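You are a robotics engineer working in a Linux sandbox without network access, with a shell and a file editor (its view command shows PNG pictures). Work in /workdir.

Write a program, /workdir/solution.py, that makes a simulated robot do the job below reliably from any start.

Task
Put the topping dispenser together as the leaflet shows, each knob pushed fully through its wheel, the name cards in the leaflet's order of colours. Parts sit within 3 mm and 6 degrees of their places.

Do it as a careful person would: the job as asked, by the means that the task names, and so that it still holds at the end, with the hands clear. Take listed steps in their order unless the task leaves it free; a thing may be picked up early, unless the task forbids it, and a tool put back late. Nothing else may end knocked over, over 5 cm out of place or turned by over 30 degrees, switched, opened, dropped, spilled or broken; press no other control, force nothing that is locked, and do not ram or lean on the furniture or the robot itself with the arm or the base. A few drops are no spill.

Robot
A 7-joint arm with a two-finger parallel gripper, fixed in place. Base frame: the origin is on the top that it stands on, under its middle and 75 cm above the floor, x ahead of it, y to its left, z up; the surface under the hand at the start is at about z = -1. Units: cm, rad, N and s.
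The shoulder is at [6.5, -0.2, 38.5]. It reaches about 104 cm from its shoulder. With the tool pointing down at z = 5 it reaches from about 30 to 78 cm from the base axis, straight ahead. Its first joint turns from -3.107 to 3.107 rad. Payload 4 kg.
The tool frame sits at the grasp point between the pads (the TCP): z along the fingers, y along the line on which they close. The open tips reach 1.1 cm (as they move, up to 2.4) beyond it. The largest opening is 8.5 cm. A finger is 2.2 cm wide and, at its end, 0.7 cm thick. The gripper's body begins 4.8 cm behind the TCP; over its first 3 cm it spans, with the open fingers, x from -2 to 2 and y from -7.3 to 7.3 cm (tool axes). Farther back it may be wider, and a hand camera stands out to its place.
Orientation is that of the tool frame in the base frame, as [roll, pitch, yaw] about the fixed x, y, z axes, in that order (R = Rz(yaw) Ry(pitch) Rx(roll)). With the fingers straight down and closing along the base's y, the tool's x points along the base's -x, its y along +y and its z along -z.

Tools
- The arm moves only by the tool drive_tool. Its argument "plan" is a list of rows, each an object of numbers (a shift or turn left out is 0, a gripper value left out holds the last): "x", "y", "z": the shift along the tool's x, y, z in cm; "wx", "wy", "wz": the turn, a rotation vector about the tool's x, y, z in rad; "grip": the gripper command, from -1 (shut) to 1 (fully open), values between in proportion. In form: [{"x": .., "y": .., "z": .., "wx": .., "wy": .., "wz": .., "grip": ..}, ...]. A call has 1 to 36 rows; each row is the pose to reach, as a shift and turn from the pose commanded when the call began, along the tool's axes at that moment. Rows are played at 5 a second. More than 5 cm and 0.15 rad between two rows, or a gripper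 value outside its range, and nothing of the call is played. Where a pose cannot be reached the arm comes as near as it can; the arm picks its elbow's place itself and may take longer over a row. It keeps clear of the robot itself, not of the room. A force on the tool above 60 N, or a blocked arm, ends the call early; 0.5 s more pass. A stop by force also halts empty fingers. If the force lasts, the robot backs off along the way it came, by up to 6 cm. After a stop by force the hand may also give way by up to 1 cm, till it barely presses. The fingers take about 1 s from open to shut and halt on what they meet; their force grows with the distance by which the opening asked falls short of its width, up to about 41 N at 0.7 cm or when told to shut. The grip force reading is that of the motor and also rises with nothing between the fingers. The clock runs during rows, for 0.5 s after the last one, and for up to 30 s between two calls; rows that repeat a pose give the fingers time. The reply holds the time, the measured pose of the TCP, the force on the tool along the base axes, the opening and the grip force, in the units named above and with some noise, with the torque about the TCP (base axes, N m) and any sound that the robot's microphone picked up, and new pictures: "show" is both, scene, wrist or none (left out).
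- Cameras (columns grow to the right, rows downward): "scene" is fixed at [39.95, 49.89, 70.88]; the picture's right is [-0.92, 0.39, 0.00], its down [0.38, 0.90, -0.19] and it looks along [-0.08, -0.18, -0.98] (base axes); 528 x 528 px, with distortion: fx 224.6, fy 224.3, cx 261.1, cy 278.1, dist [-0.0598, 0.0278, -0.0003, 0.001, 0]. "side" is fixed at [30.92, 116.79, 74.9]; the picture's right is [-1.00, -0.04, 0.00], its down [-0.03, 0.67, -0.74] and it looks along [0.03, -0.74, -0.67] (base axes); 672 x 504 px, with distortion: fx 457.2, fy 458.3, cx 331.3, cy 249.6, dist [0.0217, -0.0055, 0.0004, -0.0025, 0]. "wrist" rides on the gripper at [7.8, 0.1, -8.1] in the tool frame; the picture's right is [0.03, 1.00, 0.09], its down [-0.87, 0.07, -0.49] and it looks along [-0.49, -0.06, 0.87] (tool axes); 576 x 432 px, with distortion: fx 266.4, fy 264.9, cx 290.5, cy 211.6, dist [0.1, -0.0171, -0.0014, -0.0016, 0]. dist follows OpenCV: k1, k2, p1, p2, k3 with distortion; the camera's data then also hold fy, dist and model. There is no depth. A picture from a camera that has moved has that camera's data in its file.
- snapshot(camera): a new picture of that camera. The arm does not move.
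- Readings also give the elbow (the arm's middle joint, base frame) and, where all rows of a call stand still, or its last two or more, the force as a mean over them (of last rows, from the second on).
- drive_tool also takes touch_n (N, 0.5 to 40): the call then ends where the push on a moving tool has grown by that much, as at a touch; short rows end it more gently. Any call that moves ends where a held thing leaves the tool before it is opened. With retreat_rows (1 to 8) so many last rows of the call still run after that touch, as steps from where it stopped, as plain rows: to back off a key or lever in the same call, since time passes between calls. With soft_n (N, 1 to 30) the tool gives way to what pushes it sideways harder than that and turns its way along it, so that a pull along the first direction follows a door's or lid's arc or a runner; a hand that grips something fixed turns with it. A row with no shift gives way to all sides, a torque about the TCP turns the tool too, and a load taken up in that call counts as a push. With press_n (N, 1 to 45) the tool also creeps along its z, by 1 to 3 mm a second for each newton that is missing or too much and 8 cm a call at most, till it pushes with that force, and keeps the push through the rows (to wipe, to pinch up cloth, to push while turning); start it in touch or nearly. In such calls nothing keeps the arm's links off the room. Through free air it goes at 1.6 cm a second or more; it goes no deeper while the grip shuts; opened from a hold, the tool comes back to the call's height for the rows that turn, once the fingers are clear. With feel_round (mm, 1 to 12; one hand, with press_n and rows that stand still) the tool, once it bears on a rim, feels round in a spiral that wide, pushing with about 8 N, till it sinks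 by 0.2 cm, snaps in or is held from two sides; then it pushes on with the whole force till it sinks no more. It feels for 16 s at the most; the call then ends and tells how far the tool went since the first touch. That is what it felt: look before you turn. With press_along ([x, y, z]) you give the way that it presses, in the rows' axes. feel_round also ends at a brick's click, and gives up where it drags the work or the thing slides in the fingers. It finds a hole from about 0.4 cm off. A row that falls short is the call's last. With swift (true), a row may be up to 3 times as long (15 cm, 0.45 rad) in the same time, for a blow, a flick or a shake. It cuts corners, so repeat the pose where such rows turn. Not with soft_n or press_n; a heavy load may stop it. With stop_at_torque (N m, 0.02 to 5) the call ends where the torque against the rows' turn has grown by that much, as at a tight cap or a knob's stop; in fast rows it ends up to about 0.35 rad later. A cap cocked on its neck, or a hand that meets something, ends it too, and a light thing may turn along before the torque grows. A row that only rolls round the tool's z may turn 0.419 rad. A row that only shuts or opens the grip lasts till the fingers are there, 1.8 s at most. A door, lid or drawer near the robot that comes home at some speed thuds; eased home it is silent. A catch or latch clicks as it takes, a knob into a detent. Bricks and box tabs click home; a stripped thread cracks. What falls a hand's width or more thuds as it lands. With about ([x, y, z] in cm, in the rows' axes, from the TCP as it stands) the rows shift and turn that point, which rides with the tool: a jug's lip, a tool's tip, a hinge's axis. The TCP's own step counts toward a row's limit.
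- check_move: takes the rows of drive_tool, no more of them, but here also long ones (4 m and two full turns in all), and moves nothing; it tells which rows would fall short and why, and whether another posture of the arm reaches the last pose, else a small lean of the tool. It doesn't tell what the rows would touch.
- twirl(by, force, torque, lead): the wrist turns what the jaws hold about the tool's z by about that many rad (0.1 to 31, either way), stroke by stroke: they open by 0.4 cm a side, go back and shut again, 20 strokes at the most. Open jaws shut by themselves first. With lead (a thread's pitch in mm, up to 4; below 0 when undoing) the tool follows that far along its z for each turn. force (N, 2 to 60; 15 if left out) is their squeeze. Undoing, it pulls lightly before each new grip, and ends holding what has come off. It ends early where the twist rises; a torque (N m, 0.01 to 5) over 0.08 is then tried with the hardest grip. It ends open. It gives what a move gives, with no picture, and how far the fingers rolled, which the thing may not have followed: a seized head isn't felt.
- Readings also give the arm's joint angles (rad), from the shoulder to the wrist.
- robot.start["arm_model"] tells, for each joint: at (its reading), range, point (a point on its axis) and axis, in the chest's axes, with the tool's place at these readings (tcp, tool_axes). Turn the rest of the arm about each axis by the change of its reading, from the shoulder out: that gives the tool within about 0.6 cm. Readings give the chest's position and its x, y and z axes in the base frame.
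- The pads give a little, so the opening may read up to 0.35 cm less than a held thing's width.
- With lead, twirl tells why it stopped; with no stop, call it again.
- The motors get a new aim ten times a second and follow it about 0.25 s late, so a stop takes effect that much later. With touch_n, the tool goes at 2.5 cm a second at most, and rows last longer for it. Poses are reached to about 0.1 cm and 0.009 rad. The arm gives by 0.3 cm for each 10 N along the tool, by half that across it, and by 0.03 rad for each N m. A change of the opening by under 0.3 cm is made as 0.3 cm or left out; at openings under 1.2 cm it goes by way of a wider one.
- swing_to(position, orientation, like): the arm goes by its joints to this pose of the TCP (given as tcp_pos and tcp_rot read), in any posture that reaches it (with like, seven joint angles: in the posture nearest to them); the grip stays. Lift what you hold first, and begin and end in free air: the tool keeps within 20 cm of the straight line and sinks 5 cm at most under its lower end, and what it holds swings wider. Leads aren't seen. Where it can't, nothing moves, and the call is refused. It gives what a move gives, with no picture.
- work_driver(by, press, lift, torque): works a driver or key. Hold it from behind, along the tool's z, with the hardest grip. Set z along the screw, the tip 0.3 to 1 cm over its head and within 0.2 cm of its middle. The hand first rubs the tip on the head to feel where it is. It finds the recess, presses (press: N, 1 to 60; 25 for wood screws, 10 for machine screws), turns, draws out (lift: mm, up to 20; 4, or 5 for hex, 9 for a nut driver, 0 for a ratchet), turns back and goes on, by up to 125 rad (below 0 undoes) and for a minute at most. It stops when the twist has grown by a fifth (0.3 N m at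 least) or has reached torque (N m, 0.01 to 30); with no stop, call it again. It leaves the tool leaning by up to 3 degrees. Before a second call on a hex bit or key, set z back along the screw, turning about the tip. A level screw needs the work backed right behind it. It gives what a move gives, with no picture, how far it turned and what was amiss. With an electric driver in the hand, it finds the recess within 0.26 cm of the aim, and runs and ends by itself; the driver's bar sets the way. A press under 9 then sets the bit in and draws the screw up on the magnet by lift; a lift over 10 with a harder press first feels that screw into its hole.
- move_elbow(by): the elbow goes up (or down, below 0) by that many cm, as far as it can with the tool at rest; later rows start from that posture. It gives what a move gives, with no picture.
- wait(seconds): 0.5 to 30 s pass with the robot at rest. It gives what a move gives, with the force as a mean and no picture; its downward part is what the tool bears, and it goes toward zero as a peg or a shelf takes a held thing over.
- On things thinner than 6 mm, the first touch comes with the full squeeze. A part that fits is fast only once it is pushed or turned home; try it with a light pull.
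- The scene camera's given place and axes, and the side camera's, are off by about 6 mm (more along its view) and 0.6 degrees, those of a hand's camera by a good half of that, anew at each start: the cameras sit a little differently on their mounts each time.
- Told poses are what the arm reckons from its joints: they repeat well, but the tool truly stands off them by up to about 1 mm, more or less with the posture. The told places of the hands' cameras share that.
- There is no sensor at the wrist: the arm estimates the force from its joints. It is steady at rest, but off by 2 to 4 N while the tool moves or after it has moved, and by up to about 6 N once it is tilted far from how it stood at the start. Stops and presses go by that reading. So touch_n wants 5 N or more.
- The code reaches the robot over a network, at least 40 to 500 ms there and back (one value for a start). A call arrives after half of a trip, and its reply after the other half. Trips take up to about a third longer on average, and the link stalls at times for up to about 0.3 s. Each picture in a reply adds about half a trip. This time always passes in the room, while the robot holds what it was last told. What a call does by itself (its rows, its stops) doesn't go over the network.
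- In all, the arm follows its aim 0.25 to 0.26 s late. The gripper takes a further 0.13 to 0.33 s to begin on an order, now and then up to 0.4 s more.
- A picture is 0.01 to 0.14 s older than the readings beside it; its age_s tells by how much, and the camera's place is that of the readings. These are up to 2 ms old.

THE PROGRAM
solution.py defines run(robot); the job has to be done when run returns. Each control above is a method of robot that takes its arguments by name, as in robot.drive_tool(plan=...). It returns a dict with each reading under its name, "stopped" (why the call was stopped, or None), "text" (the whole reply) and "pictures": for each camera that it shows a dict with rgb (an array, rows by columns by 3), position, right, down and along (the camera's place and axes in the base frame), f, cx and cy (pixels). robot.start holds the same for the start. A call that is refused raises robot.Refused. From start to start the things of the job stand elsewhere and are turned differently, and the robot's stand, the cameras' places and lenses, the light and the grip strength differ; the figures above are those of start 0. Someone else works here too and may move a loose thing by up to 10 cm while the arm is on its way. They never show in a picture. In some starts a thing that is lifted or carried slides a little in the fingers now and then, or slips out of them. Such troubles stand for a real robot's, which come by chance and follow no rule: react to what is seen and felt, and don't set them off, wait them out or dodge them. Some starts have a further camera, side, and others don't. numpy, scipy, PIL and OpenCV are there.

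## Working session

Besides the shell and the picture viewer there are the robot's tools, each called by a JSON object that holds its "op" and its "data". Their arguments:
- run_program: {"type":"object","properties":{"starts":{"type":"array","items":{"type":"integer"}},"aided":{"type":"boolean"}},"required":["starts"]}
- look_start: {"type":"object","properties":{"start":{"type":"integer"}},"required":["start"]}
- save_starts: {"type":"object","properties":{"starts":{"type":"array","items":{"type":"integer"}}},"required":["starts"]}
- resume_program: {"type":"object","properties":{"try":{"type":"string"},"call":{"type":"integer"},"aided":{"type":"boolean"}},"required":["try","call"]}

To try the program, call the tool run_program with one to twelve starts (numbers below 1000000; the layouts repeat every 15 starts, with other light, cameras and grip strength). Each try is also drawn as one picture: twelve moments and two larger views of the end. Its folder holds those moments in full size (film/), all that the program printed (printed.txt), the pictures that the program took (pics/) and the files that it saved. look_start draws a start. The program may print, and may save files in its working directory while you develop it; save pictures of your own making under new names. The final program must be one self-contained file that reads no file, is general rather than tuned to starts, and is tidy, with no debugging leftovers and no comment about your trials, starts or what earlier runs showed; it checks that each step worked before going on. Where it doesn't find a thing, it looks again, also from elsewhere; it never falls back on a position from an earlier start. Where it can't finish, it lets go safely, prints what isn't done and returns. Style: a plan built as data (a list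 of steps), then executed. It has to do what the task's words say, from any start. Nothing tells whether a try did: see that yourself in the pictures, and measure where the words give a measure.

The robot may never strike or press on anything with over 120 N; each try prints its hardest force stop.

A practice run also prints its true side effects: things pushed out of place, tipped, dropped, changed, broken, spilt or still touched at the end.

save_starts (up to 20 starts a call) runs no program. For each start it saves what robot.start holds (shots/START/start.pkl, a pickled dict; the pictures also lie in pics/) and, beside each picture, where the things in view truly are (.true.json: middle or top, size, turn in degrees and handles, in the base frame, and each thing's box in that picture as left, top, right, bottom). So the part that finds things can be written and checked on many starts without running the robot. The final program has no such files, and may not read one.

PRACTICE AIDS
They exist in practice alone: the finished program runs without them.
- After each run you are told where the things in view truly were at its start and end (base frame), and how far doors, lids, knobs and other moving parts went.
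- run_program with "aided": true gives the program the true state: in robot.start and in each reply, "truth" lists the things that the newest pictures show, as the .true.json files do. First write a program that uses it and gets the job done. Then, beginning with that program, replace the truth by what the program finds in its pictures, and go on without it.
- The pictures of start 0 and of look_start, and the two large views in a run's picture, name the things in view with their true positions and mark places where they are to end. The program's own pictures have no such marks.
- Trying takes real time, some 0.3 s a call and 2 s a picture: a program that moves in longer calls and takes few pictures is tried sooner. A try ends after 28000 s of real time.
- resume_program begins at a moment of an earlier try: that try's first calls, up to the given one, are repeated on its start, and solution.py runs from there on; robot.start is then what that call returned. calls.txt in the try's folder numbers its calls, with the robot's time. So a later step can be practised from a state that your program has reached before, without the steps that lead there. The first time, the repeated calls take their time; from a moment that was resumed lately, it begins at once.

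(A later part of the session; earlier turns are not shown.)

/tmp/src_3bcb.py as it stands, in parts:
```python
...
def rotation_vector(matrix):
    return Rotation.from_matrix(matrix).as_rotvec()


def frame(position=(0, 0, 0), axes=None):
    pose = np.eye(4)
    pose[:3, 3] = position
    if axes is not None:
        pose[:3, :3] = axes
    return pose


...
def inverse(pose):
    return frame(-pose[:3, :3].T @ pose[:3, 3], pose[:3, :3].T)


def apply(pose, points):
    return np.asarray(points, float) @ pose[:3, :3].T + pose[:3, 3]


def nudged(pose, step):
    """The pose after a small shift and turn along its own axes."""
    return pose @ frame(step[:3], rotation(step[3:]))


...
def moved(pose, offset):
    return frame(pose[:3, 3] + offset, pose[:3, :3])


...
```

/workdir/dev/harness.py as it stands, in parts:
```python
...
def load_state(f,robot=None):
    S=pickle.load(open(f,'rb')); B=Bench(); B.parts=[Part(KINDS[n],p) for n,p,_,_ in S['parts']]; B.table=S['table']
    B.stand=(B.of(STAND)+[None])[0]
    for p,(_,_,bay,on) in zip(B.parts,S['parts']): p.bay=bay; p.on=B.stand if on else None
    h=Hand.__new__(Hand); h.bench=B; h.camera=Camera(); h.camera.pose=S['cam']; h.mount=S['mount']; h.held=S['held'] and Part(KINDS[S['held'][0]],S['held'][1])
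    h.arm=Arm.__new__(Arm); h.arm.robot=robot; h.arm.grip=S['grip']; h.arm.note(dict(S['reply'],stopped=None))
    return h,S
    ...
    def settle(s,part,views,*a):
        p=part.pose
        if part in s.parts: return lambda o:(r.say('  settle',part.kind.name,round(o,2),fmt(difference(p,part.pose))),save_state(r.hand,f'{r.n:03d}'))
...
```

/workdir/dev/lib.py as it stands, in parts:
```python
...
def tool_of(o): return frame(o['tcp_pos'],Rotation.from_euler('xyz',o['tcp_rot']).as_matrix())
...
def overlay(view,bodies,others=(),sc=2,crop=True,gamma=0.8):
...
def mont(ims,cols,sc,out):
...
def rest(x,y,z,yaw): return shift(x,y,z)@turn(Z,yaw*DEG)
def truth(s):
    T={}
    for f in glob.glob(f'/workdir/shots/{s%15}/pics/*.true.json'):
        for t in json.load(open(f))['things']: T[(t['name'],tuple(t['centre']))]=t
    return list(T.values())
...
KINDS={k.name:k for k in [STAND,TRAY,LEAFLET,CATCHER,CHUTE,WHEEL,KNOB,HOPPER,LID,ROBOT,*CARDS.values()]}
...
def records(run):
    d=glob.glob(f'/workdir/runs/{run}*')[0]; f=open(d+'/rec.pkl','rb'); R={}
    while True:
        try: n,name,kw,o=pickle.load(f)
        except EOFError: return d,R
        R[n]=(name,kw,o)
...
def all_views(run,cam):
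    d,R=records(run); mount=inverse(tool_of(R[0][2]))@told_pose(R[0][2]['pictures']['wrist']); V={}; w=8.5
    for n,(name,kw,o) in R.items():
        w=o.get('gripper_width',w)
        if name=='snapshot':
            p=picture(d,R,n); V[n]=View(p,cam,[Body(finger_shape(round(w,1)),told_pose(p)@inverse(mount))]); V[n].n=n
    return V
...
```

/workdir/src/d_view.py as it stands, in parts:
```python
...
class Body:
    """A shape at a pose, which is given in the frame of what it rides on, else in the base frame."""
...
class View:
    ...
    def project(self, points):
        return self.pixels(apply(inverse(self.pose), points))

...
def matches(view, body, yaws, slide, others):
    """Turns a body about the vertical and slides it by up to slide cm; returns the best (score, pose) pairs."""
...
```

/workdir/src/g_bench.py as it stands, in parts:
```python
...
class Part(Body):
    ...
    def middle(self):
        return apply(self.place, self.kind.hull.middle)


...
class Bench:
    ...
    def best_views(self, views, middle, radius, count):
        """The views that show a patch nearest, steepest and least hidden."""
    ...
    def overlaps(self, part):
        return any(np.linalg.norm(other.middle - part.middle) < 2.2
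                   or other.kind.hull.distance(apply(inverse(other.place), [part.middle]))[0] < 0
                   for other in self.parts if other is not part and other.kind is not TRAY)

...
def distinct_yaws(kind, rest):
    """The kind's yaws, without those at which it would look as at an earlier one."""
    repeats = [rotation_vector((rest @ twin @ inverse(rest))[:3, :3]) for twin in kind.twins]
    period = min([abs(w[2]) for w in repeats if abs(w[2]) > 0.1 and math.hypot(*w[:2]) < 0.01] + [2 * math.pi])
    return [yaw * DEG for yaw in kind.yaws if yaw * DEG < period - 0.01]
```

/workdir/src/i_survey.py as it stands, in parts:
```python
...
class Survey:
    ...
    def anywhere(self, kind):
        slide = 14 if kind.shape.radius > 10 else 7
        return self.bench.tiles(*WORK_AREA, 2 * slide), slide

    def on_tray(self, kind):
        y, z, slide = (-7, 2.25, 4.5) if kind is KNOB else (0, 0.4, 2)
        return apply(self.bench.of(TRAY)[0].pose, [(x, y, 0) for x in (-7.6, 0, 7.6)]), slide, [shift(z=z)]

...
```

View /workdir/start0/pics/000_side.png

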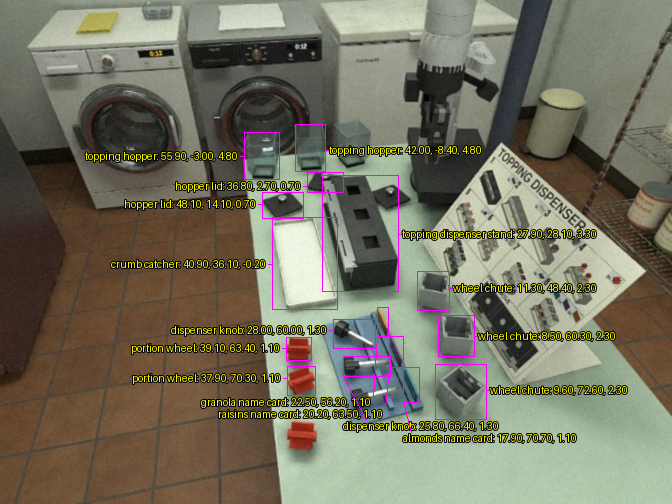

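```bash
cd /workdir; grep -v "swing_to" runs/012_start7/log.txt | cut -c1-200 | sed -n 1,400p | awk '/STEP 0/{p=1} p|| /search/' | cut -c1-170
```

```text
[3 5s]  search stand [([33.0, 16.0, 4.0], [0.86, 0.83])] cpu 3
[22 41s]  search leaflet [([7.0, 46.0, 13.0], [0.89, 0.87])] cpu 10
[41 88s]  search tray [([38.0, 48.0, -0.0], [0.63, 0.48])] cpu 18
[41 88s]  search crumb catcher [([49.0, 15.0, -0.0], [0.86, 0.78])] cpu 23
[41 88s]  search lid [([24.0, -12.0, 1.0], [0.87, 0.93]), ([49.0, -7.0, 1.0], [0.82, 0.89]), ([36.0, -8.0, 1.0], [0.76, 0.76])] cpu 28
[41 88s]  search chute [([25.0, 48.0, 2.0], [0.8, 0.78]), ([52.0, 50.0, 2.0], [0.78, 0.73]), ([52.0, 41.0, 2.0], [0.76, 0.67])] cpu 37
[41 88s]  search wheel [([25.0, 60.0, 1.0], [0.8, 0.94]), ([46.0, 64.0, 1.0], [0.81, 0.93]), ([27.0, 40.0, 1.0], [0.82, 0.9])] cpu 43
[41 88s]  search hopper [([13.0, -22.0, 5.0], [0.75, 0.63]), ([49.0, -25.0, 5.0], [0.73, 0.57]), ([35.0, -23.0, 5.0], [0.68, 0.64])] cpu 52
[45 127s]  search orange card [([32.0, 55.0, 1.0], [0.95, 0.76])] cpu 52
[45 127s]  search purple card [([34.0, 39.0, 1.0], [0.85, 0.48])] cpu 53
[45 127s]  search teal card [([33.0, 47.0, 1.0], [0.74, 0.46])] cpu 53
[45 127s]  search knob [([40.0, 54.0, 1.0], [0.82, 0.76]), ([40.0, 39.0, 1.0], [0.81, 0.68]), ([39.0, 48.0, 1.0], [0.76, 0.72])] cpu 56
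[47 135s] STEP 0 crumb catcher (middle)
[47 135s]  take crumb catcher [49.2 14.8 -0.9] tilt 0 w 0.3
[48 138s]     drive_tool 2  [19.87 53.26 13.21] F [-1.5, 0.5, -1.5] w 2.39 0.1 
[50 147s]     drive_tool 3  [54.66 14.98  8.96] F [-0.4, 0.7, -0.9] w 2.39 0.1 
[51 147s]   settle crumb catcher 0.8 0.02 -0.03 -0.03 / -0.3 -0.2 -0.1
[52 151s]     drive_tool 3 {'touch_n': 9} [54.66 14.9   2.  ] F [-0.1, 0.0, 0.2] w 2.39 0.0 
[53 153s]     drive_tool 2  [54.66 14.91  2.01] F [-0.2, -0.7, 0.2] w 0.27 36.9 
[54 155s]     drive_tool 5  [54.65 14.93  4.54] F [-1.9, 0.0, -0.8] w 0.27 36.9 
[55 155s]   held 0.81 0.00 0.06 0.10 / -0.1 0.2 -0.0
[57 157s]   held 0.79 0.00 0.01 0.02 / 0.1 0.0 -0.0
[57 157s]   host 0.45 stand -0.00 -0.14 -0.02 / 0.0 0.0 -0.3 
[58 159s]     drive_tool 2 {'touch_n': 9} [50.22 12.82  2.92] F [-0.6, 0.6, -0.9] w 0.27 36.8 
[59 159s]   held 0.81 0.00 0.00 0.00 / 0.1 -0.0 0.0
[59 159s]   host 0.0 stand -0.00 0.00 0.02 / -0.0 -0.0 0.0 
[59 159s]  insert tilt 0 [44.05 13.79  2.9 ]
[60 161s]     drive_tool 2  [50.13 12.81  2.87] F [-0.8, -0.1, -1.0] w 0.27 36.6 
[61 168s]     drive_tool 32 {'touch_n': 8} [44.   13.9   2.97] F [-0.9, 1.9, -2.4] w 0.27 37.1 
[61 168s]  inserted [0.099 0.071 0.072]
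[62 170s]     drive_tool 2  [44.03 13.9   2.95] F [-1.2, 0.2, -0.8] w 1.29 0.1 
[63 172s]     drive_tool 5  [44.06 13.79  9.96] F [-1.8, 0.4, -1.5] w 1.29 0.1 
[64 173s]     drive_tool 2  [44.07 13.8   9.94] F [-1.9, 0.4, -1.6] w 0.0 33.2 
[66 180s]     drive_tool 2  [47.06 13.36  5.  ] F [-0.1, 0.5, -0.2] w 0.0 34.0 
[67 180s]   host 0.76 stand -0.02 0.06 -0.01 / 0.0 -0.0 0.4 
[67 180s]   measure 0.43 0.10 -4.60 0.06 / -0.2 0.0 -0.5
[68 183s]     drive_tool 1 {'touch_n': 9} [46.46 13.4   2.01] F [-0.8, 0.0, -1.5] w 0.0 33.7 
[69 188s]     drive_tool 23 {'touch_n': 9} [41.04 14.38  2.04] F [-0.1, 1.6, -0.1] w 0.0 32.0 
[70 190s]     drive_tool 5  [42.8  14.05  6.93] F [-1.2, -1.0, 0.0] w 0.0 34.2 
[71 190s]   host 0.92 stand 0.07 -0.01 0.04 / 0.0 -0.0 0.1 
[71 190s]   measure 0.69 -0.02 -0.25 -0.03 / 0.4 -0.0 -0.3
[71 190s] STEP 1 chute (left)
[71 190s]  take chute [25.1 48.  -0.9] tilt 15 w 5.6
[72 193s]     drive_tool 2  [42.79 14.05  6.92] F [-1.7, 0.1, -0.9] w 7.18 0.0 
[73 194s]     drive_tool 2  [42.84 13.99 13.09] F [0.2, 1.0, -1.1] w 7.18 0.1 
[75 199s]     drive_tool 2  [27.22 48.14 11.17] F [-0.1, 2.0, -0.1] w 7.18 0.1 
[76 199s]   settle chute 0.81 -0.04 -0.05 -0.04 / 0.0 -0.0 -0.0
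[77 203s]     drive_tool 3 {'touch_n': 9} [25.24 47.89  4.31] F [-1.2, 1.0, 0.6] w 7.18 0.1 
[78 205s]     drive_tool 2  [25.27 47.9   4.34] F [-0.9, 1.0, 1.4] w 5.59 37.5 
[79 207s]     drive_tool 5  [25.23 47.89  6.79] F [-0.1, 1.0, 0.0] w 5.59 37.5 
[80 207s]   held 0.74 -0.04 0.03 0.04 / -0.1 -0.3 0.0
[81 209s]     drive_tool 3  [25.27 47.85 18.04] F [-0.8, -0.4, 0.3] w 5.59 36.7 
[83 213s]     drive_tool 2  [30.18  5.44 15.94] F [-2.0, 0.3, -0.8] w 5.59 36.6 
[84 213s]   held 0.66 0.01 0.00 -0.01 / 0.1 0.1 -0.0
[84 213s]   host 0.85 stand -0.05 0.04 -0.02 / 0.0 -0.0 -0.3 
[85 216s]     drive_tool 2 {'touch_n': 9} [30.13  5.44 13.53] F [0.0, 0.6, -0.6] w 5.59 36.8 
[86 216s]   held 0.68 0.01 -0.00 -0.01 / 0.1 0.0 -0.0
[86 216s]   host 0.82 stand 0.01 0.02 -0.00 / 0.0 0.0 0.1 
[86 216s]  insert tilt 15 [30.09  5.44 11.36]
[87 217s]     drive_tool 2  [30.17  5.44 13.34] F [-1.4, 0.7, -1.3] w 5.59 36.4 
[88 220s]     drive_tool 11 {'touch_n': 8} [30.08  5.43 11.37] F [1.1, 0.1, -0.6] w 5.59 37.1 
[88 220s]  inserted [-0.009  0.013  0.01 ]
[89 222s]     drive_tool 2  [30.09  5.43 11.39] F [0.9, 0.2, -0.3] w 6.35 0.0 
[90 224s]     drive_tool 5  [31.87  5.16 18.14] F [-0.3, 0.1, -1.3] w 6.35 0.1 
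[91 224s]   host 0.85 stand 0.04 0.01 0.00 / -0.0 0.0 -0.0 
[91 224s]   measure 0.9 0.01 -0.01 0.01 / 0.1 -0.2 -0.0
[91 224s] STEP 2 chute (middle)
[91 224s]  take chute [51.6 40.6 -1. ] tilt 15 w 5.6
[92 226s]     drive_tool 2  [31.86  5.16 18.14] F [-0.5, 0.1, -0.9] w 7.3 0.0 
[94 231s]   settle chute 0.63 -0.05 -0.06 0.07 / 0.0 0.1 0.3
[95 235s]     drive_tool 3 {'touch_n': 9} [51.72 40.72  4.34] F [1.1, 0.2, 0.7] w 7.3 0.0 
[96 236s]     drive_tool 2  [51.67 40.67  4.37] F [-0.5, 0.4, 1.1] w 5.59 39.9 
[97 238s]     drive_tool 5  [51.67 40.73  6.78] F [-0.3, 0.7, -0.5] w 5.59 39.9 
[98 238s]   held 0.57 0.00 0.05 -0.02 / 0.1 -0.1 -0.1
[99 240s]     drive_tool 2  [51.62 40.7  12.91] F [-1.4, 0.2, -1.7] w 5.59 39.9 
[101 244s]   held 0.69 0.01 0.01 0.01 / 0.4 0.1 -0.1
[101 244s]   host 0.81 stand 0.01 0.02 -0.02 / -0.0 0.0 -0.0 
[102 247s]     drive_tool 2 {'touch_n': 9} [31.48 15.96 13.47] F [-1.2, 0.5, -0.9] w 5.59 39.9 
[103 247s]   held 0.69 0.02 0.01 -0.02 / 0.2 0.1 0.1
[103 247s]   host 0.83 stand -0.01 -0.02 -0.00 / 0.0 0.0 -0.0 
[103 247s]  insert tilt 15 [31.48 15.94 11.35]
[104 249s]     drive_tool 2  [31.47 15.95 13.34] F [0.5, 0.6, 0.5] w 5.59 40.3 
[105 252s]     drive_tool 11 {'touch_n': 8} [31.49 15.96 11.37] F [-1.5, -0.6, 1.6] w 5.59 40.2 
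[105 252s]  inserted [ 0.018 -0.003  0.016]
[106 254s]     drive_tool 2  [31.49 15.96 11.37] F [-1.8, -0.7, 1.6] w 6.31 0.0 
[107 256s]     drive_tool 5  [31.68 17.76 18.14] F [-2.0, 1.1, -0.2] w 6.31 0.0 
[108 256s]   host 0.89 stand -0.00 0.02 0.02 / -0.0 -0.0 -0.0 
[108 256s]   measure 0.85 0.05 0.02 -0.02 / 0.2 0.0 -0.0
[108 256s] STEP 3 chute (right)
[108 256s]  take chute [51.7 49.7 -1. ] tilt 0 w 5.6
[109 258s]     drive_tool 2  [31.67 17.74 18.1 ] F [-1.9, 1.2, -0.2] w 7.26 0.1 
[111 264s]   settle chute 0.84 -0.03 0.01 0.01 / 0.1 0.1 0.1
[112 268s]     drive_tool 3 {'touch_n': 9} [51.58 49.58  4.3 ] F [0.9, -0.4, -0.9] w 7.26 0.1 
[113 270s]     drive_tool 2  [51.59 49.58  4.35] F [0.6, -0.3, -0.2] w 5.59 34.9 
[114 272s]     drive_tool 5  [51.59 49.6   6.85] F [-0.7, 0.2, -2.1] w 5.59 35.4 
[115 272s]   held 0.73 -0.02 0.05 0.00 / 0.2 -0.1 0.1
[116 274s]     drive_tool 2  [51.6  49.59 12.97] F [-1.5, 0.1, -1.4] w 5.59 35.9 
[118 278s]   held 0.7 0.02 0.01 -0.02 / 0.0 0.1 0.1
[118 278s]   host 0.53 stand -0.02 -0.00 0.01 / 0.1 0.0 0.0 
[119 281s]     drive_tool 2 {'touch_n': 9} [33.1  26.16 13.36] F [-1.2, -0.8, -0.2] w 5.59 35.7 
[120 281s]   held 0.7 0.01 0.00 -0.01 / 0.1 0.1 0.1
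[120 281s]   host 0.52 stand 0.01 0.02 -0.01 / -0.0 -0.0 -0.0 
[120 281s]  insert tilt 0 [33.09 26.17 11.35]
[121 282s]     drive_tool 2  [33.11 26.17 13.38] F [-1.3, -1.0, -0.2] w 5.59 35.7 
[122 285s]     drive_tool 11 {'touch_n': 8} [33.12 26.18 11.37] F [-1.9, -0.6, 0.2] w 5.59 35.4 
[122 285s]  inserted [ 0.02  -0.03   0.017]
[123 287s]     drive_tool 2  [33.12 26.18 11.37] F [-1.8, -0.5, -0.1] w 6.27 0.1 
[124 289s]     drive_tool 5  [33.05 26.14 18.34] F [-1.5, 0.5, 0.2] w 6.27 0.1 
[125 289s]   host 0.85 stand 0.02 -0.07 -0.03 / -0.0 0.0 0.1 
[125 289s]   measure 0.84 -0.03 0.01 0.04 / 0.0 0.2 -0.0
[125 289s] STEP 4 wheel (left)
[125 289s]  take wheel [26.7 40.4  1.1] tilt 10 w 2.45
[126 291s]     drive_tool 2  [33.04 26.14 18.3 ] F [-1.3, 0.8, 0.1] w 3.95 0.1 
[128 303s]     drive_tool 4  [28.18 40.48 11.62] F [0.1, -0.3, -0.6] w 3.95 0.1 
[129 303s]   settle wheel 0.8 0.03 -0.02 0.01 / -0.1 0.1 0.4
[130 307s]     drive_tool 3 {'touch_n': 9} [27.02 40.39  4.73] F [-1.5, 0.2, -0.1] w 3.95 0.1 
[131 309s]     drive_tool 2  [27.04 40.4   4.78] F [-1.1, 0.3, 0.6] w 2.51 37.3 
[132 310s]     drive_tool 5  [26.97 40.4   7.3 ] F [-0.9, -0.7, -0.2] w 2.51 37.6 
[133 310s]   held 0.62 0.03 0.01 0.05 / 0.2 -0.3 -0.1
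[134 313s]     drive_tool 4  [27.03 40.32 24.04] F [-0.4, 0.2, -1.9] w 2.51 37.1 
[136 317s]     drive_tool 2  [30.34  5.39 21.45] F [0.0, -0.3, 0.4] w 2.51 37.7 
[137 317s]   held 0.53 -0.01 0.01 0.02 / 0.1 0.1 -0.0
[137 317s]   host 0.88 stand -0.02 0.02 0.03 / -0.0 -0.0 -0.0 | 0.01 0.01 0.00 / -0.0 0.0 -0.0
[138 320s]     drive_tool 2 {'touch_n': 9} [30.25  5.44 19.06] F [0.2, 0.8, -0.3] w 2.51 37.4 
[139 320s]   held 0.55 0.01 0.01 0.00 / 0.1 -0.0 -0.1
[139 320s]   host 0.88 stand -0.01 -0.00 -0.00 / 0.0 -0.0 -0.0 | -0.00 0.00 0.00 / 0.0 0.0 0.1
[139 320s]  insert tilt 10 [30.28  5.4  14.93]
[140 321s]     drive_tool 2  [30.34  5.43 18.93] F [-0.3, -0.2, -0.7] w 2.51 37.2 
[141 326s]     drive_tool 21 {'touch_n': 8} [30.21  5.36 14.86] F [0.5, 0.1, -0.7] w 2.51 37.0 
[141 326s]  inserted [-0.047  0.059 -0.071]
[142 328s]     drive_tool 2  [30.22  5.35 14.88] F [0.5, 0.2, -0.4] w 3.15 0.1 
[143 330s]     drive_tool 5  [31.44  5.19 21.85] F [-1.4, -1.5, 0.0] w 3.15 0.1 
[144 330s]   host 0.84 stand -0.00 0.01 -0.00 / -0.0 0.0 0.0 | 0.00 -0.00 0.00 / 0.0 0.0 -0.1
[144 330s]   measure 0.64 -0.07 0.05 -0.13 / -0.0 -2.3 -0.2
[144 330s] STEP 5 wheel (middle)
[144 330s]  take wheel [25.  59.7  1.2] tilt 10 w 2.45
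[145 332s]     drive_tool 2  [31.43  5.2  21.82] F [-1.3, -1.5, 0.1] w 3.95 0.0 
[147 336s]   settle wheel 0.8 -0.03 0.01 -0.02 / 0.0 0.0 0.0
[148 340s]     drive_tool 3 {'touch_n': 9} [25.34 59.71  4.8 ] F [-0.4, 0.7, -0.1] w 3.95 0.1 
[149 342s]     drive_tool 2  [25.3  59.75  4.83] F [-0.5, 0.9, 0.3] w 2.51 37.3 
[150 344s]     drive_tool 5  [25.32 59.71  7.35] F [-1.5, 2.1, 0.8] w 2.51 37.5 
[151 344s]   held 0.63 0.01 0.01 0.05 / -0.1 -0.1 0.2
[152 346s]     drive_tool 2  [25.36 59.63 12.97] F [-0.4, 2.2, -0.5] w 2.51 37.5 
[154 350s]   held 0.53 -0.02 0.00 0.01 / 0.0 0.1 -0.0
[154 350s]   host 0.85 stand 0.04 -0.00 -0.02 / -0.0 -0.0 0.0 | -0.04 0.03 0.01 / -0.1 -0.0 -0.1
[155 352s]     drive_tool 2 {'touch_n': 9} [31.72 15.9  18.97] F [-0.1, 0.3, 0.1] w 2.51 37.9 
[156 352s]   held 0.49 -0.01 0.00 0.00 / 0.0 0.4 -0.1
[156 352s]   host 0.87 stand -0.02 -0.01 0.00 / -0.0 -0.0 -0.0 | -0.01 -0.00 0.00 / 0.0 -0.1 -0.0
[156 352s]  insert tilt 11 [31.79 15.82 14.92]
[157 354s]     drive_tool 2  [31.82 15.77 18.98] F [-0.1, 0.4, 0.1] w 2.51 37.3 
[158 359s]     drive_tool 21 {'touch_n': 8} [31.78 15.84 14.84] F [-0.1, 0.6, -1.1] w 2.51 37.4 
[158 359s]  inserted [ 0.023  0.011 -0.078]
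[159 360s]     drive_tool 2  [31.79 15.84 14.85] F [-0.1, 0.8, -0.6] w 3.15 0.0 
[160 362s]     drive_tool 5  [33.07 15.65 21.74] F [-0.8, 0.6, 0.0] w 3.15 0.0 
[161 362s]   host 0.85 stand -0.01 0.02 -0.00 / 0.0 -0.0 0.0 | 0.02 0.01 0.01 / 0.1 0.0 -0.0
[161 362s]   measure 0.54 -0.21 0.03 -0.11 / 0.1 -2.7 -0.0
[161 362s] STEP 6 wheel (right)
[161 362s]  take wheel [46.2 64.1  1.1] tilt 10 w 2.45
[162 364s]     drive_tool 2  [33.07 15.64 21.81] F [-0.6, 1.0, -1.6] w 3.95 0.0 
[164 373s]   settle wheel 0.82 -0.03 -0.05 -0.01 / -0.2 -0.0 -0.1
[165 377s]     drive_tool 3 {'touch_n': 9} [45.97 64.02  4.73] F [1.5, -1.2, -0.1] w 3.95 0.1 
[166 379s]     drive_tool 2  [45.96 64.03  4.77] F [0.9, -1.6, 0.3] w 2.51 37.9 
[167 381s]     drive_tool 5  [45.95 64.02  7.23] F [-0.3, -0.5, -0.6] w 2.51 37.7 
[168 381s]   held 0.58 -0.03 0.02 -0.02 / -0.2 -0.1 -0.1
[170 391s]   held 0.6 -0.01 -0.00 0.01 / -0.0 -0.0 -0.1
[170 391s]   host 0.86 stand 0.00 -0.00 0.01 / -0.0 0.0 -0.0 | -0.03 -0.05 -0.00 / 0.0 -0.0 0.1
[171 394s]     drive_tool 2 {'touch_n': 9} [33.49 26.18 18.94] F [-2.1, 2.9, -0.3] w 2.51 37.5 
[172 394s]   held 0.55 0.02 -0.00 -0.01 / -0.0 -0.1 -0.0
[172 394s]   host 0.83 stand -0.03 -0.02 -0.02 / 0.0 0.0 0.0 | 0.01 -0.01 -0.00 / 0.1 -0.1 -0.1
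[172 394s]  insert tilt 10 [33.51 26.11 14.86]
[173 395s]     drive_tool 2  [33.51 26.07 18.82] F [-0.9, 2.2, -0.6] w 2.51 37.6 
[174 399s]     drive_tool 21 {'touch_n': 8} [33.58 26.18 17.1 ] F [0.2, 1.5, 0.0] w 2.51 37.0 stopped in row 13: the force on the tool changed by as much as was asked; th
[174 399s] TROUBLE in insert Trouble("it didn't go in")
[174 399s] Traceback (most recent call last):
  File "solution.py", line 10, in run
    F.do(step)
    ~~~~^^^^^^
  File "/tmp/src_3bcb.py", line 1295, in do
    self.insert(step, transfer.twin)
    ~~~~~~~~~~~^^^^^^^^^^^^^^^^^^^^^
  File "/workdir/dev/harness.py", line 22, in g
    try: out=f(self,*a,**k)
             ~^^^^^^^^^^^^^
  File "/tmp/src_3bcb.py", line 1369, in insert
    raise Trouble("it didn't go in")
lib.Trouble: it didn't go in
```

```bash
cd /workdir; cat > dev/t11.py <<'E'
from lib import *
d,R=records(sys.argv[1]); cmd=tool_of(R[0][2])
for n,(name,kw,o) in R.items():
    if name=='swing_to': cmd=frame(kw['position'],Rotation.from_euler('xyz',kw['orientation']).as_matrix())
    elif name=='drive_tool':
        r=kw['plan'][-1]; cmd=nudged(cmd,np.array([r.get(k,0) for k in ("x","y","z","wx","wy","wz")],float))
    else: continue
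    m=tool_of(o)
    if n>=int(sys.argv[2]) and n<=int(sys.argv[3]): print(n,name[:5],len(kw.get('plan',[])),'touch' if 'touch_n' in kw else '',(m[:3,3]-cmd[:3,3]).round(2),(rotation_vector(m[:3,:3]@cmd[:3,:3].T)/DEG).round(2))
print(R[174][2]['text'])
E
cd dev; python t11.py 012_start7 125 175; grep -E "search|TROUBLE|STEP" ../runs/012_start10/log.txt ../runs/012_start12/log.txt -h | cut -c1-200
```

```text
126 drive 2  [-0.   -0.02 -0.08] [-0.11 -0.18  0.  ]
127 swing 0  [-0.02 -0.03 -0.01] [-0.18 -0.18 -0.02]
128 drive 4  [-0.02  0.02 -0.03] [ 0.1   0.05 -0.07]
130 drive 3 touch [ 0.   -0.01 -0.07] [-0.17 -0.05  0.08]
131 drive 2  [ 0.02 -0.   -0.02] [-0.17 -0.05  0.08]
132 drive 5  [-0.05  0.01  0.  ] [-0.17 -0.05  0.08]
134 drive 4  [-0.01 -0.02  0.04] [-0.11 -0.16  0.07]
135 swing 0  [-0.02 -0.04  0.01] [-0.16 -0.29 -0.05]
136 drive 2  [ 0.01 -0.03 -0.02] [-0.36 -0.05 -0.08]
138 drive 2 touch [-0.02  0.01  0.01] [ 0.09 -0.19 -0.01]
140 drive 2  [0.04 0.05 0.01] [0.14 0.14 0.14]
141 drive 21 touch [-0.03  0.03 -0.06] [ 0.12 -0.03  0.22]
142 drive 2  [-0.02  0.02 -0.04] [ 0.12 -0.03  0.22]
143 drive 5  [0.04 0.   0.03] [ 0.22 -0.1   0.2 ]
145 drive 2  [ 0.03  0.01 -0.  ] [ 0.12 -0.03  0.22]
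146 swing 0  [ 0.01  0.03 -0.02] [-0.1   0.09 -0.17]
148 drive 3 touch [ 0. -0.  0.] [-0.14  0.21  0.13]
149 drive 2  [-0.04  0.04  0.03] [-0.03  0.21  0.11]
150 drive 5  [-0.01  0.    0.05] [-0.14  0.21  0.13]
152 drive 2  [ 0.05 -0.07  0.02] [-0.14  0.21  0.13]
153 swing 0  [ 0.   -0.04 -0.  ] [-0.06 -0.17  0.26]
155 drive 2 touch [-0.05  0.01 -0.04] [-0.19 -0.28  0.12]
157 drive 2  [-0.02 -0.02  0.02] [ 0.04 -0.03  0.15]
158 drive 21 touch [-0.02  0.   -0.06] [-0.04  0.1   0.12]
159 drive 2  [-0.01  0.   -0.05] [0.07 0.08 0.1 ]
160 drive 5  [-0.01  0.03 -0.04] [ 0.06 -0.03  0.16]
162 drive 2  [-0.01  0.02  0.03] [0.07 0.08 0.1 ]
163 swing 0  [ 0.01 -0.   -0.02] [ 0.18  0.18 -0.16]
165 drive 3 touch [ 0.    0.03 -0.01] [-0.08  0.07 -0.23]
166 drive 2  [-0.01  0.04  0.03] [-0.05 -0.04 -0.23]
167 drive 5  [-0.02  0.03 -0.01] [-0.05 -0.04 -0.23]
169 swing 0  [ 0.02 -0.    0.05] [-0.04 -0.1   0.14]
171 drive 2 touch [-0.    0.02  0.01] [-0.12 -0.2   0.29]
173 drive 2  [-0.02 -0.03 -0.03] [-0.32  0.16  0.05]
174 drive 21 touch [0.04 0.02 2.2 ] [ 0.04 -0.27 -0.31]
time: 398.9
tcp_pos: [33.58, 26.18, 17.1]
tcp_rot: [-3.133, 0.169, -0.164]
force: [0.2, 1.5, 0.0]
moment: [-0.18, -0.11, 0.39]
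gripper_width: 2.51
grip_force: 37.0
joint angles: [0.66, 0.588, 0.01, 1.95, -0.202, 0.724, -0.653]
elbow: [24.8, 13.9, 73.5]
joints allow a turn about the tool's z of: [3.316, -5.061]
chest position: [-0.02, -0.01, 38.49]
chest axes: [[1.0, 0.0, 0.0], [0.0, 1.0, 0.0], [0.0, 0.0, 1.0]]
stopped in row 13: the force on the tool changed by as much as was asked; the commanded pose now lies on the row's line, as far along as the tool got
[3 3s]  search stand [([38.0, -7.0, 4.0], [0.89, 0.7])] cpu 3
[21 33s]  search leaflet [([47.0, 31.0, 13.0], [0.91, 0.83])] cpu 11
[41 86s]  search tray [([73.0, 5.0, 0.0], [0.74, 0.52])] cpu 19
[41 86s]  search crumb catcher [([44.0, -25.0, 0.0], [0.78, 0.83])] cpu 25
[41 86s]  search lid [([28.0, -41.0, 1.0], [0.84, 0.93]), ([19.0, -32.0, 1.0], [0.81, 0.91]), ([13.0, -19.0, 1.0], [0.84, 0.62])] cpu 30
[41 86s]  search chute [([73.0, 23.0, 3.0], [0.79, 0.76]), ([65.0, -15.0, 3.0], [0.73, 0.78])] cpu 38
[41 86s]  search wheel [([85.0, -4.0, 1.0], [0.84, 0.93]), ([54.0, 10.0, 1.0], [0.82, 0.89]), ([74.0, -13.0, 1.0], [0.79, 0.93])] cpu 45
[41 86s]  search hopper [([-0.0, -25.0, 5.0], [0.73, 0.69]), ([20.0, -50.0, 5.0], [0.66, 0.65]), ([10.0, -40.0, 5.0], [0.65, 0.44])] cpu 53
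[71 157s]  search chute [] cpu 62
[105 224s] TROUBLE in go Trouble('there is no clear way for the hand')
[105 224s]  search chute [] cpu 71
[109 237s]  search orange card [([70.0, 10.0, 1.0], [0.9, 0.71])] cpu 71
[109 237s]  search purple card [([77.0, 14.0, 1.0], [0.74, 0.32])] cpu 72
[109 237s]  search teal card [([64.0, 6.0, 1.0], [0.7, 0.41])] cpu 72
[109 237s]  search knob [([68.0, 1.0, 2.0], [0.84, 0.69]), ([80.0, 8.0, 2.0], [0.82, 0.68]), ([74.0, 4.0, 2.0], [0.77, 0.71])] cpu 76
[111 246s] STEP 0 crumb catcher (middle)
[138 294s] STEP 1 chute (left)
[156 321s] STEP 2 chute (middle)
[173 351s] STEP 3 chute (right)
[2 2s]  search stand [([36.0, 4.0, 4.0], [0.9, 0.75])] cpu 3
[21 38s]  search leaflet [([31.0, 35.0, 13.0], [0.82, 0.79])] cpu 12
[40 86s]  search tray [([64.0, 27.0, 0.0], [0.77, 0.51])] cpu 20
[40 86s]  search crumb catcher [([55.0, -9.0, 0.0], [0.73, 0.81])] cpu 25
[40 86s]  search lid [([29.0, -27.0, 1.0], [0.88, 0.86]), ([39.0, -34.0, 1.0], [0.85, 0.9])] cpu 31
[40 86s]  search chute [([75.0, 18.0, 3.0], [0.82, 0.69]), ([70.0, 11.0, 3.0], [0.85, 0.52])] cpu 39
[40 86s]  search wheel [([46.0, 26.0, 2.0], [0.89, 0.89]), ([82.0, 29.0, 2.0], [0.83, 0.93]), ([56.0, 41.0, 2.0], [0.83, 0.88])] cpu 46
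[40 86s]  search hopper [([31.0, -46.0, 5.0], [0.66, 0.63]), ([8.0, -27.0, 5.0], [0.67, 0.56]), ([17.0, -35.0, 5.0], [0.67, 0.42])] cpu 54
[70 164s]  search lid [([13.0, -12.0, 1.0], [0.83, 0.52])] cpu 60
[70 164s]  search chute [] cpu 68
[102 231s]  search chute [] cpu 77
[106 247s]  search orange card [([63.0, 36.0, 2.0], [0.91, 0.72])] cpu 77
[106 247s]  search purple card [([59.0, 30.0, 2.0], [0.88, 0.45])] cpu 78
[106 247s]  search teal card [] cpu 78
[106 247s]  search knob [([61.0, 21.0, 2.0], [0.88, 0.68]), ([69.0, 31.0, 2.0], [0.86, 0.73]), ([65.0, 26.0, 2.0], [0.83, 0.68])] cpu 82
[137 303s]  search teal card [] cpu 83
[170 367s]  search teal card [] cpu 84
[172 372s] STEP 0 crumb catcher (middle)
```

```bash
cd /workdir/dev; cat > t12.py <<'E'
from harness import *
ims=[]
for run,kn,n in (('012_start10','chute',109),('012_start12','chute',106),('012_start12','teal card',106)):
    s=int(run.split('start')[1]); d,R=records(run); h,S=load_state(f'{d}/mine/step0.pkl'); V=all_views(run,h.camera); B=h.bench; kind=KINDS[kn]
    vs=[v for k,v in V.items() if k<=n]
    for t in truth(s):
        if t['name'].endswith(kn.split()[-1]) and min(np.linalg.norm(p.middle[:2]-t['centre'][:2]) for p in B.parts)>2:
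            print(run,t['name'],t['centre'],t['yaw'],apply(inverse(B.stand.pose),t['centre']))
            c=np.array(t['centre'])
            for v in B.best_views(vs,c,4,4):
                x,y=np.int32(v.project(c)); im=cv2.getRectSubPix(v.rgb,(120,120),(float(x),float(y))); im=cv2.resize(im,None,fx=2.5,fy=2.5,interpolation=cv2.INTER_CUBIC); cv2.putText(im,str(v.n),(5,20),0,0.6,(255,0,255),2); ims.append(im)
mont(ims,4,1,'a.png')
E
python t12.py
```

```text
012_start10 wheel chute [57.3, 19.1, 2.7] 48.0 [32.503 -3.194  3.361]
012_start12 wheel chute [52.0, 33.2, 2.8] 47.0 [31.058 11.     3.271]
012_start12 almonds name card [55.0, 23.4, 1.6] 56.0 [27.016  1.582  2.071]
```

View /workdir/v/a.png

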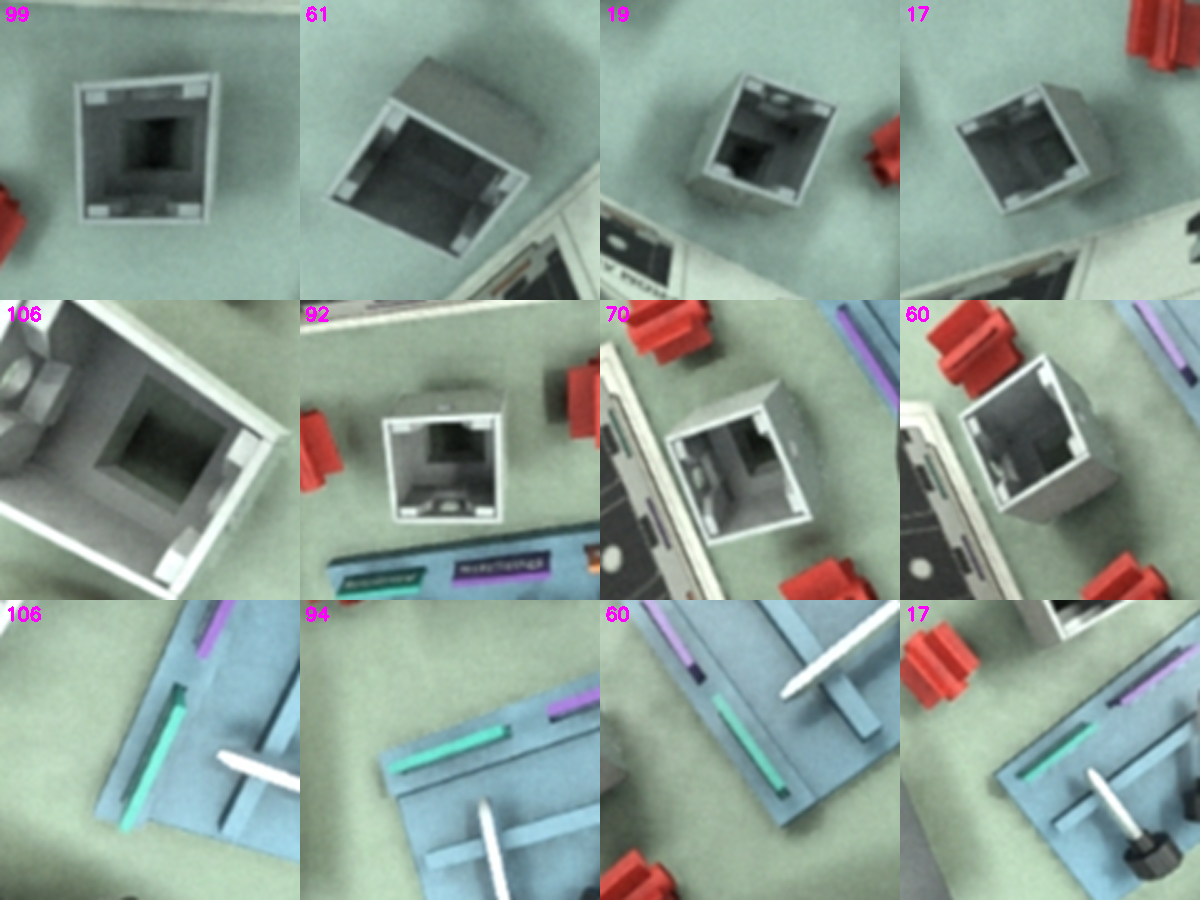

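```bash
cd /workdir/dev; cat > t12.py <<'E'
from harness import *
ims=[]
for run,kn,n in (('012_start10','chute',41),('012_start12','chute',40),('012_start12','teal card',106)):
    s=int(run.split('start')[1]); d,R=records(run); h,S=load_state(f'{d}/mine/step0.pkl'); V=all_views(run,h.camera); B=h.bench; kind=KINDS[kn]
    vs=[v for k,v in V.items() if k<=n]; SV=Survey(h)
    for t in truth(s):
        if t['name'].endswith(kn.split()[-1]) and min(np.linalg.norm(p.middle[:2]-t['centre'][:2]) for p in B.parts)>2:
            c=np.array(t['centre']); a=SV.anywhere(kind) if kn=='chute' else SV.on_tray(kind); spots,slide=a[:2]; r=a[2][0] if len(a)>2 else kind.rests[0]; sign=kind.shape; C=[]
            for spot in spots:
                body = Body(sign, moved(r, (*(spot - apply(r, sign.middle))[:2], B.table)))
                for view in B.best_views(vs, apply(body.pose, sign.middle), 0.7 * (slide + sign.radius), kind.glances):
                    C+=[(sc,view.n,p) for sc,p in matches(view, body, distinct_yaws(kind, r), slide, B.parts)]
            C.sort(key=lambda c:-c[0]); print(run,kn,[(round(sc,2),n,round(np.linalg.norm(p[:2,3]-c[:2]),1)) for sc,n,p in C[:14]])
            p=Part(kind,rest(*c[:2],B.table+r[2,3],t['yaw'])); bv=B.best_views(vs,c,sign.radius,3); print([v.n for v in bv],B.settle(p,bv,0.1,kind.lookalikes),B.overlaps(p))
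            for v in bv: print(v.n,[round(s,2) for s,_ in matches(v,p,[0],1,B.parts)]); ims.append(overlay(v,[p],B.parts,sc=2)); x,y=v.project(c); ims.append(cv2.resize(np.uint8(np.clip(cv2.getRectSubPix(v.levelled,(100,100),(x,y))*255,0,255)),None,fx=2,fy=2))
mont(ims,6,1,'a.png')
E
python t12.py 2>&1 | sed 's/np.float64//g'
```

```text
012_start10 chute [(0.63, 19, (20.3)), (0.6, 19, (20.6)), (0.59, 17, (23.4)), (0.57, 19, (20.0)), (0.57, 25, (25.9)), (0.56, 17, (26.4)), (0.54, 17, (12.7)), (0.54, 19, (2.1)), (0.53, 13, (37.8)), (0.53, 17, (13.6)), (0.52, 17, (14.5)), (0.52, 17, (24.3)), (0.52, 19, (27.4)), (0.52, 15, (12.6))]
[19, 17, 21] 0.8159579209312969 False
19 [0.77]
17 [0.75]
21 [0.72]
012_start12 chute [(0.76, 17, (24.3)), (0.69, 15, (31.4)), (0.65, 17, (24.9)), (0.6, 30, (24.4)), (0.59, 21, (29.6)), (0.55, 11, (40.0)), (0.54, 11, (39.5)), (0.53, 4, (38.8)), (0.53, 4, (39.4)), (0.53, 11, (44.7)), (0.51, 11, (39.4)), (0.51, 15, (30.2)), (0.51, 13, (85.5)), (0.49, 15, (36.6))]
[19, 17, 2] 0.8214320785468279 False
19 [0.62]
17 [0.67]
2 [0.69]
012_start12 teal card []
[106, 94, 60] 0.7140874253563358 False
106 []
94 []
60 []
```

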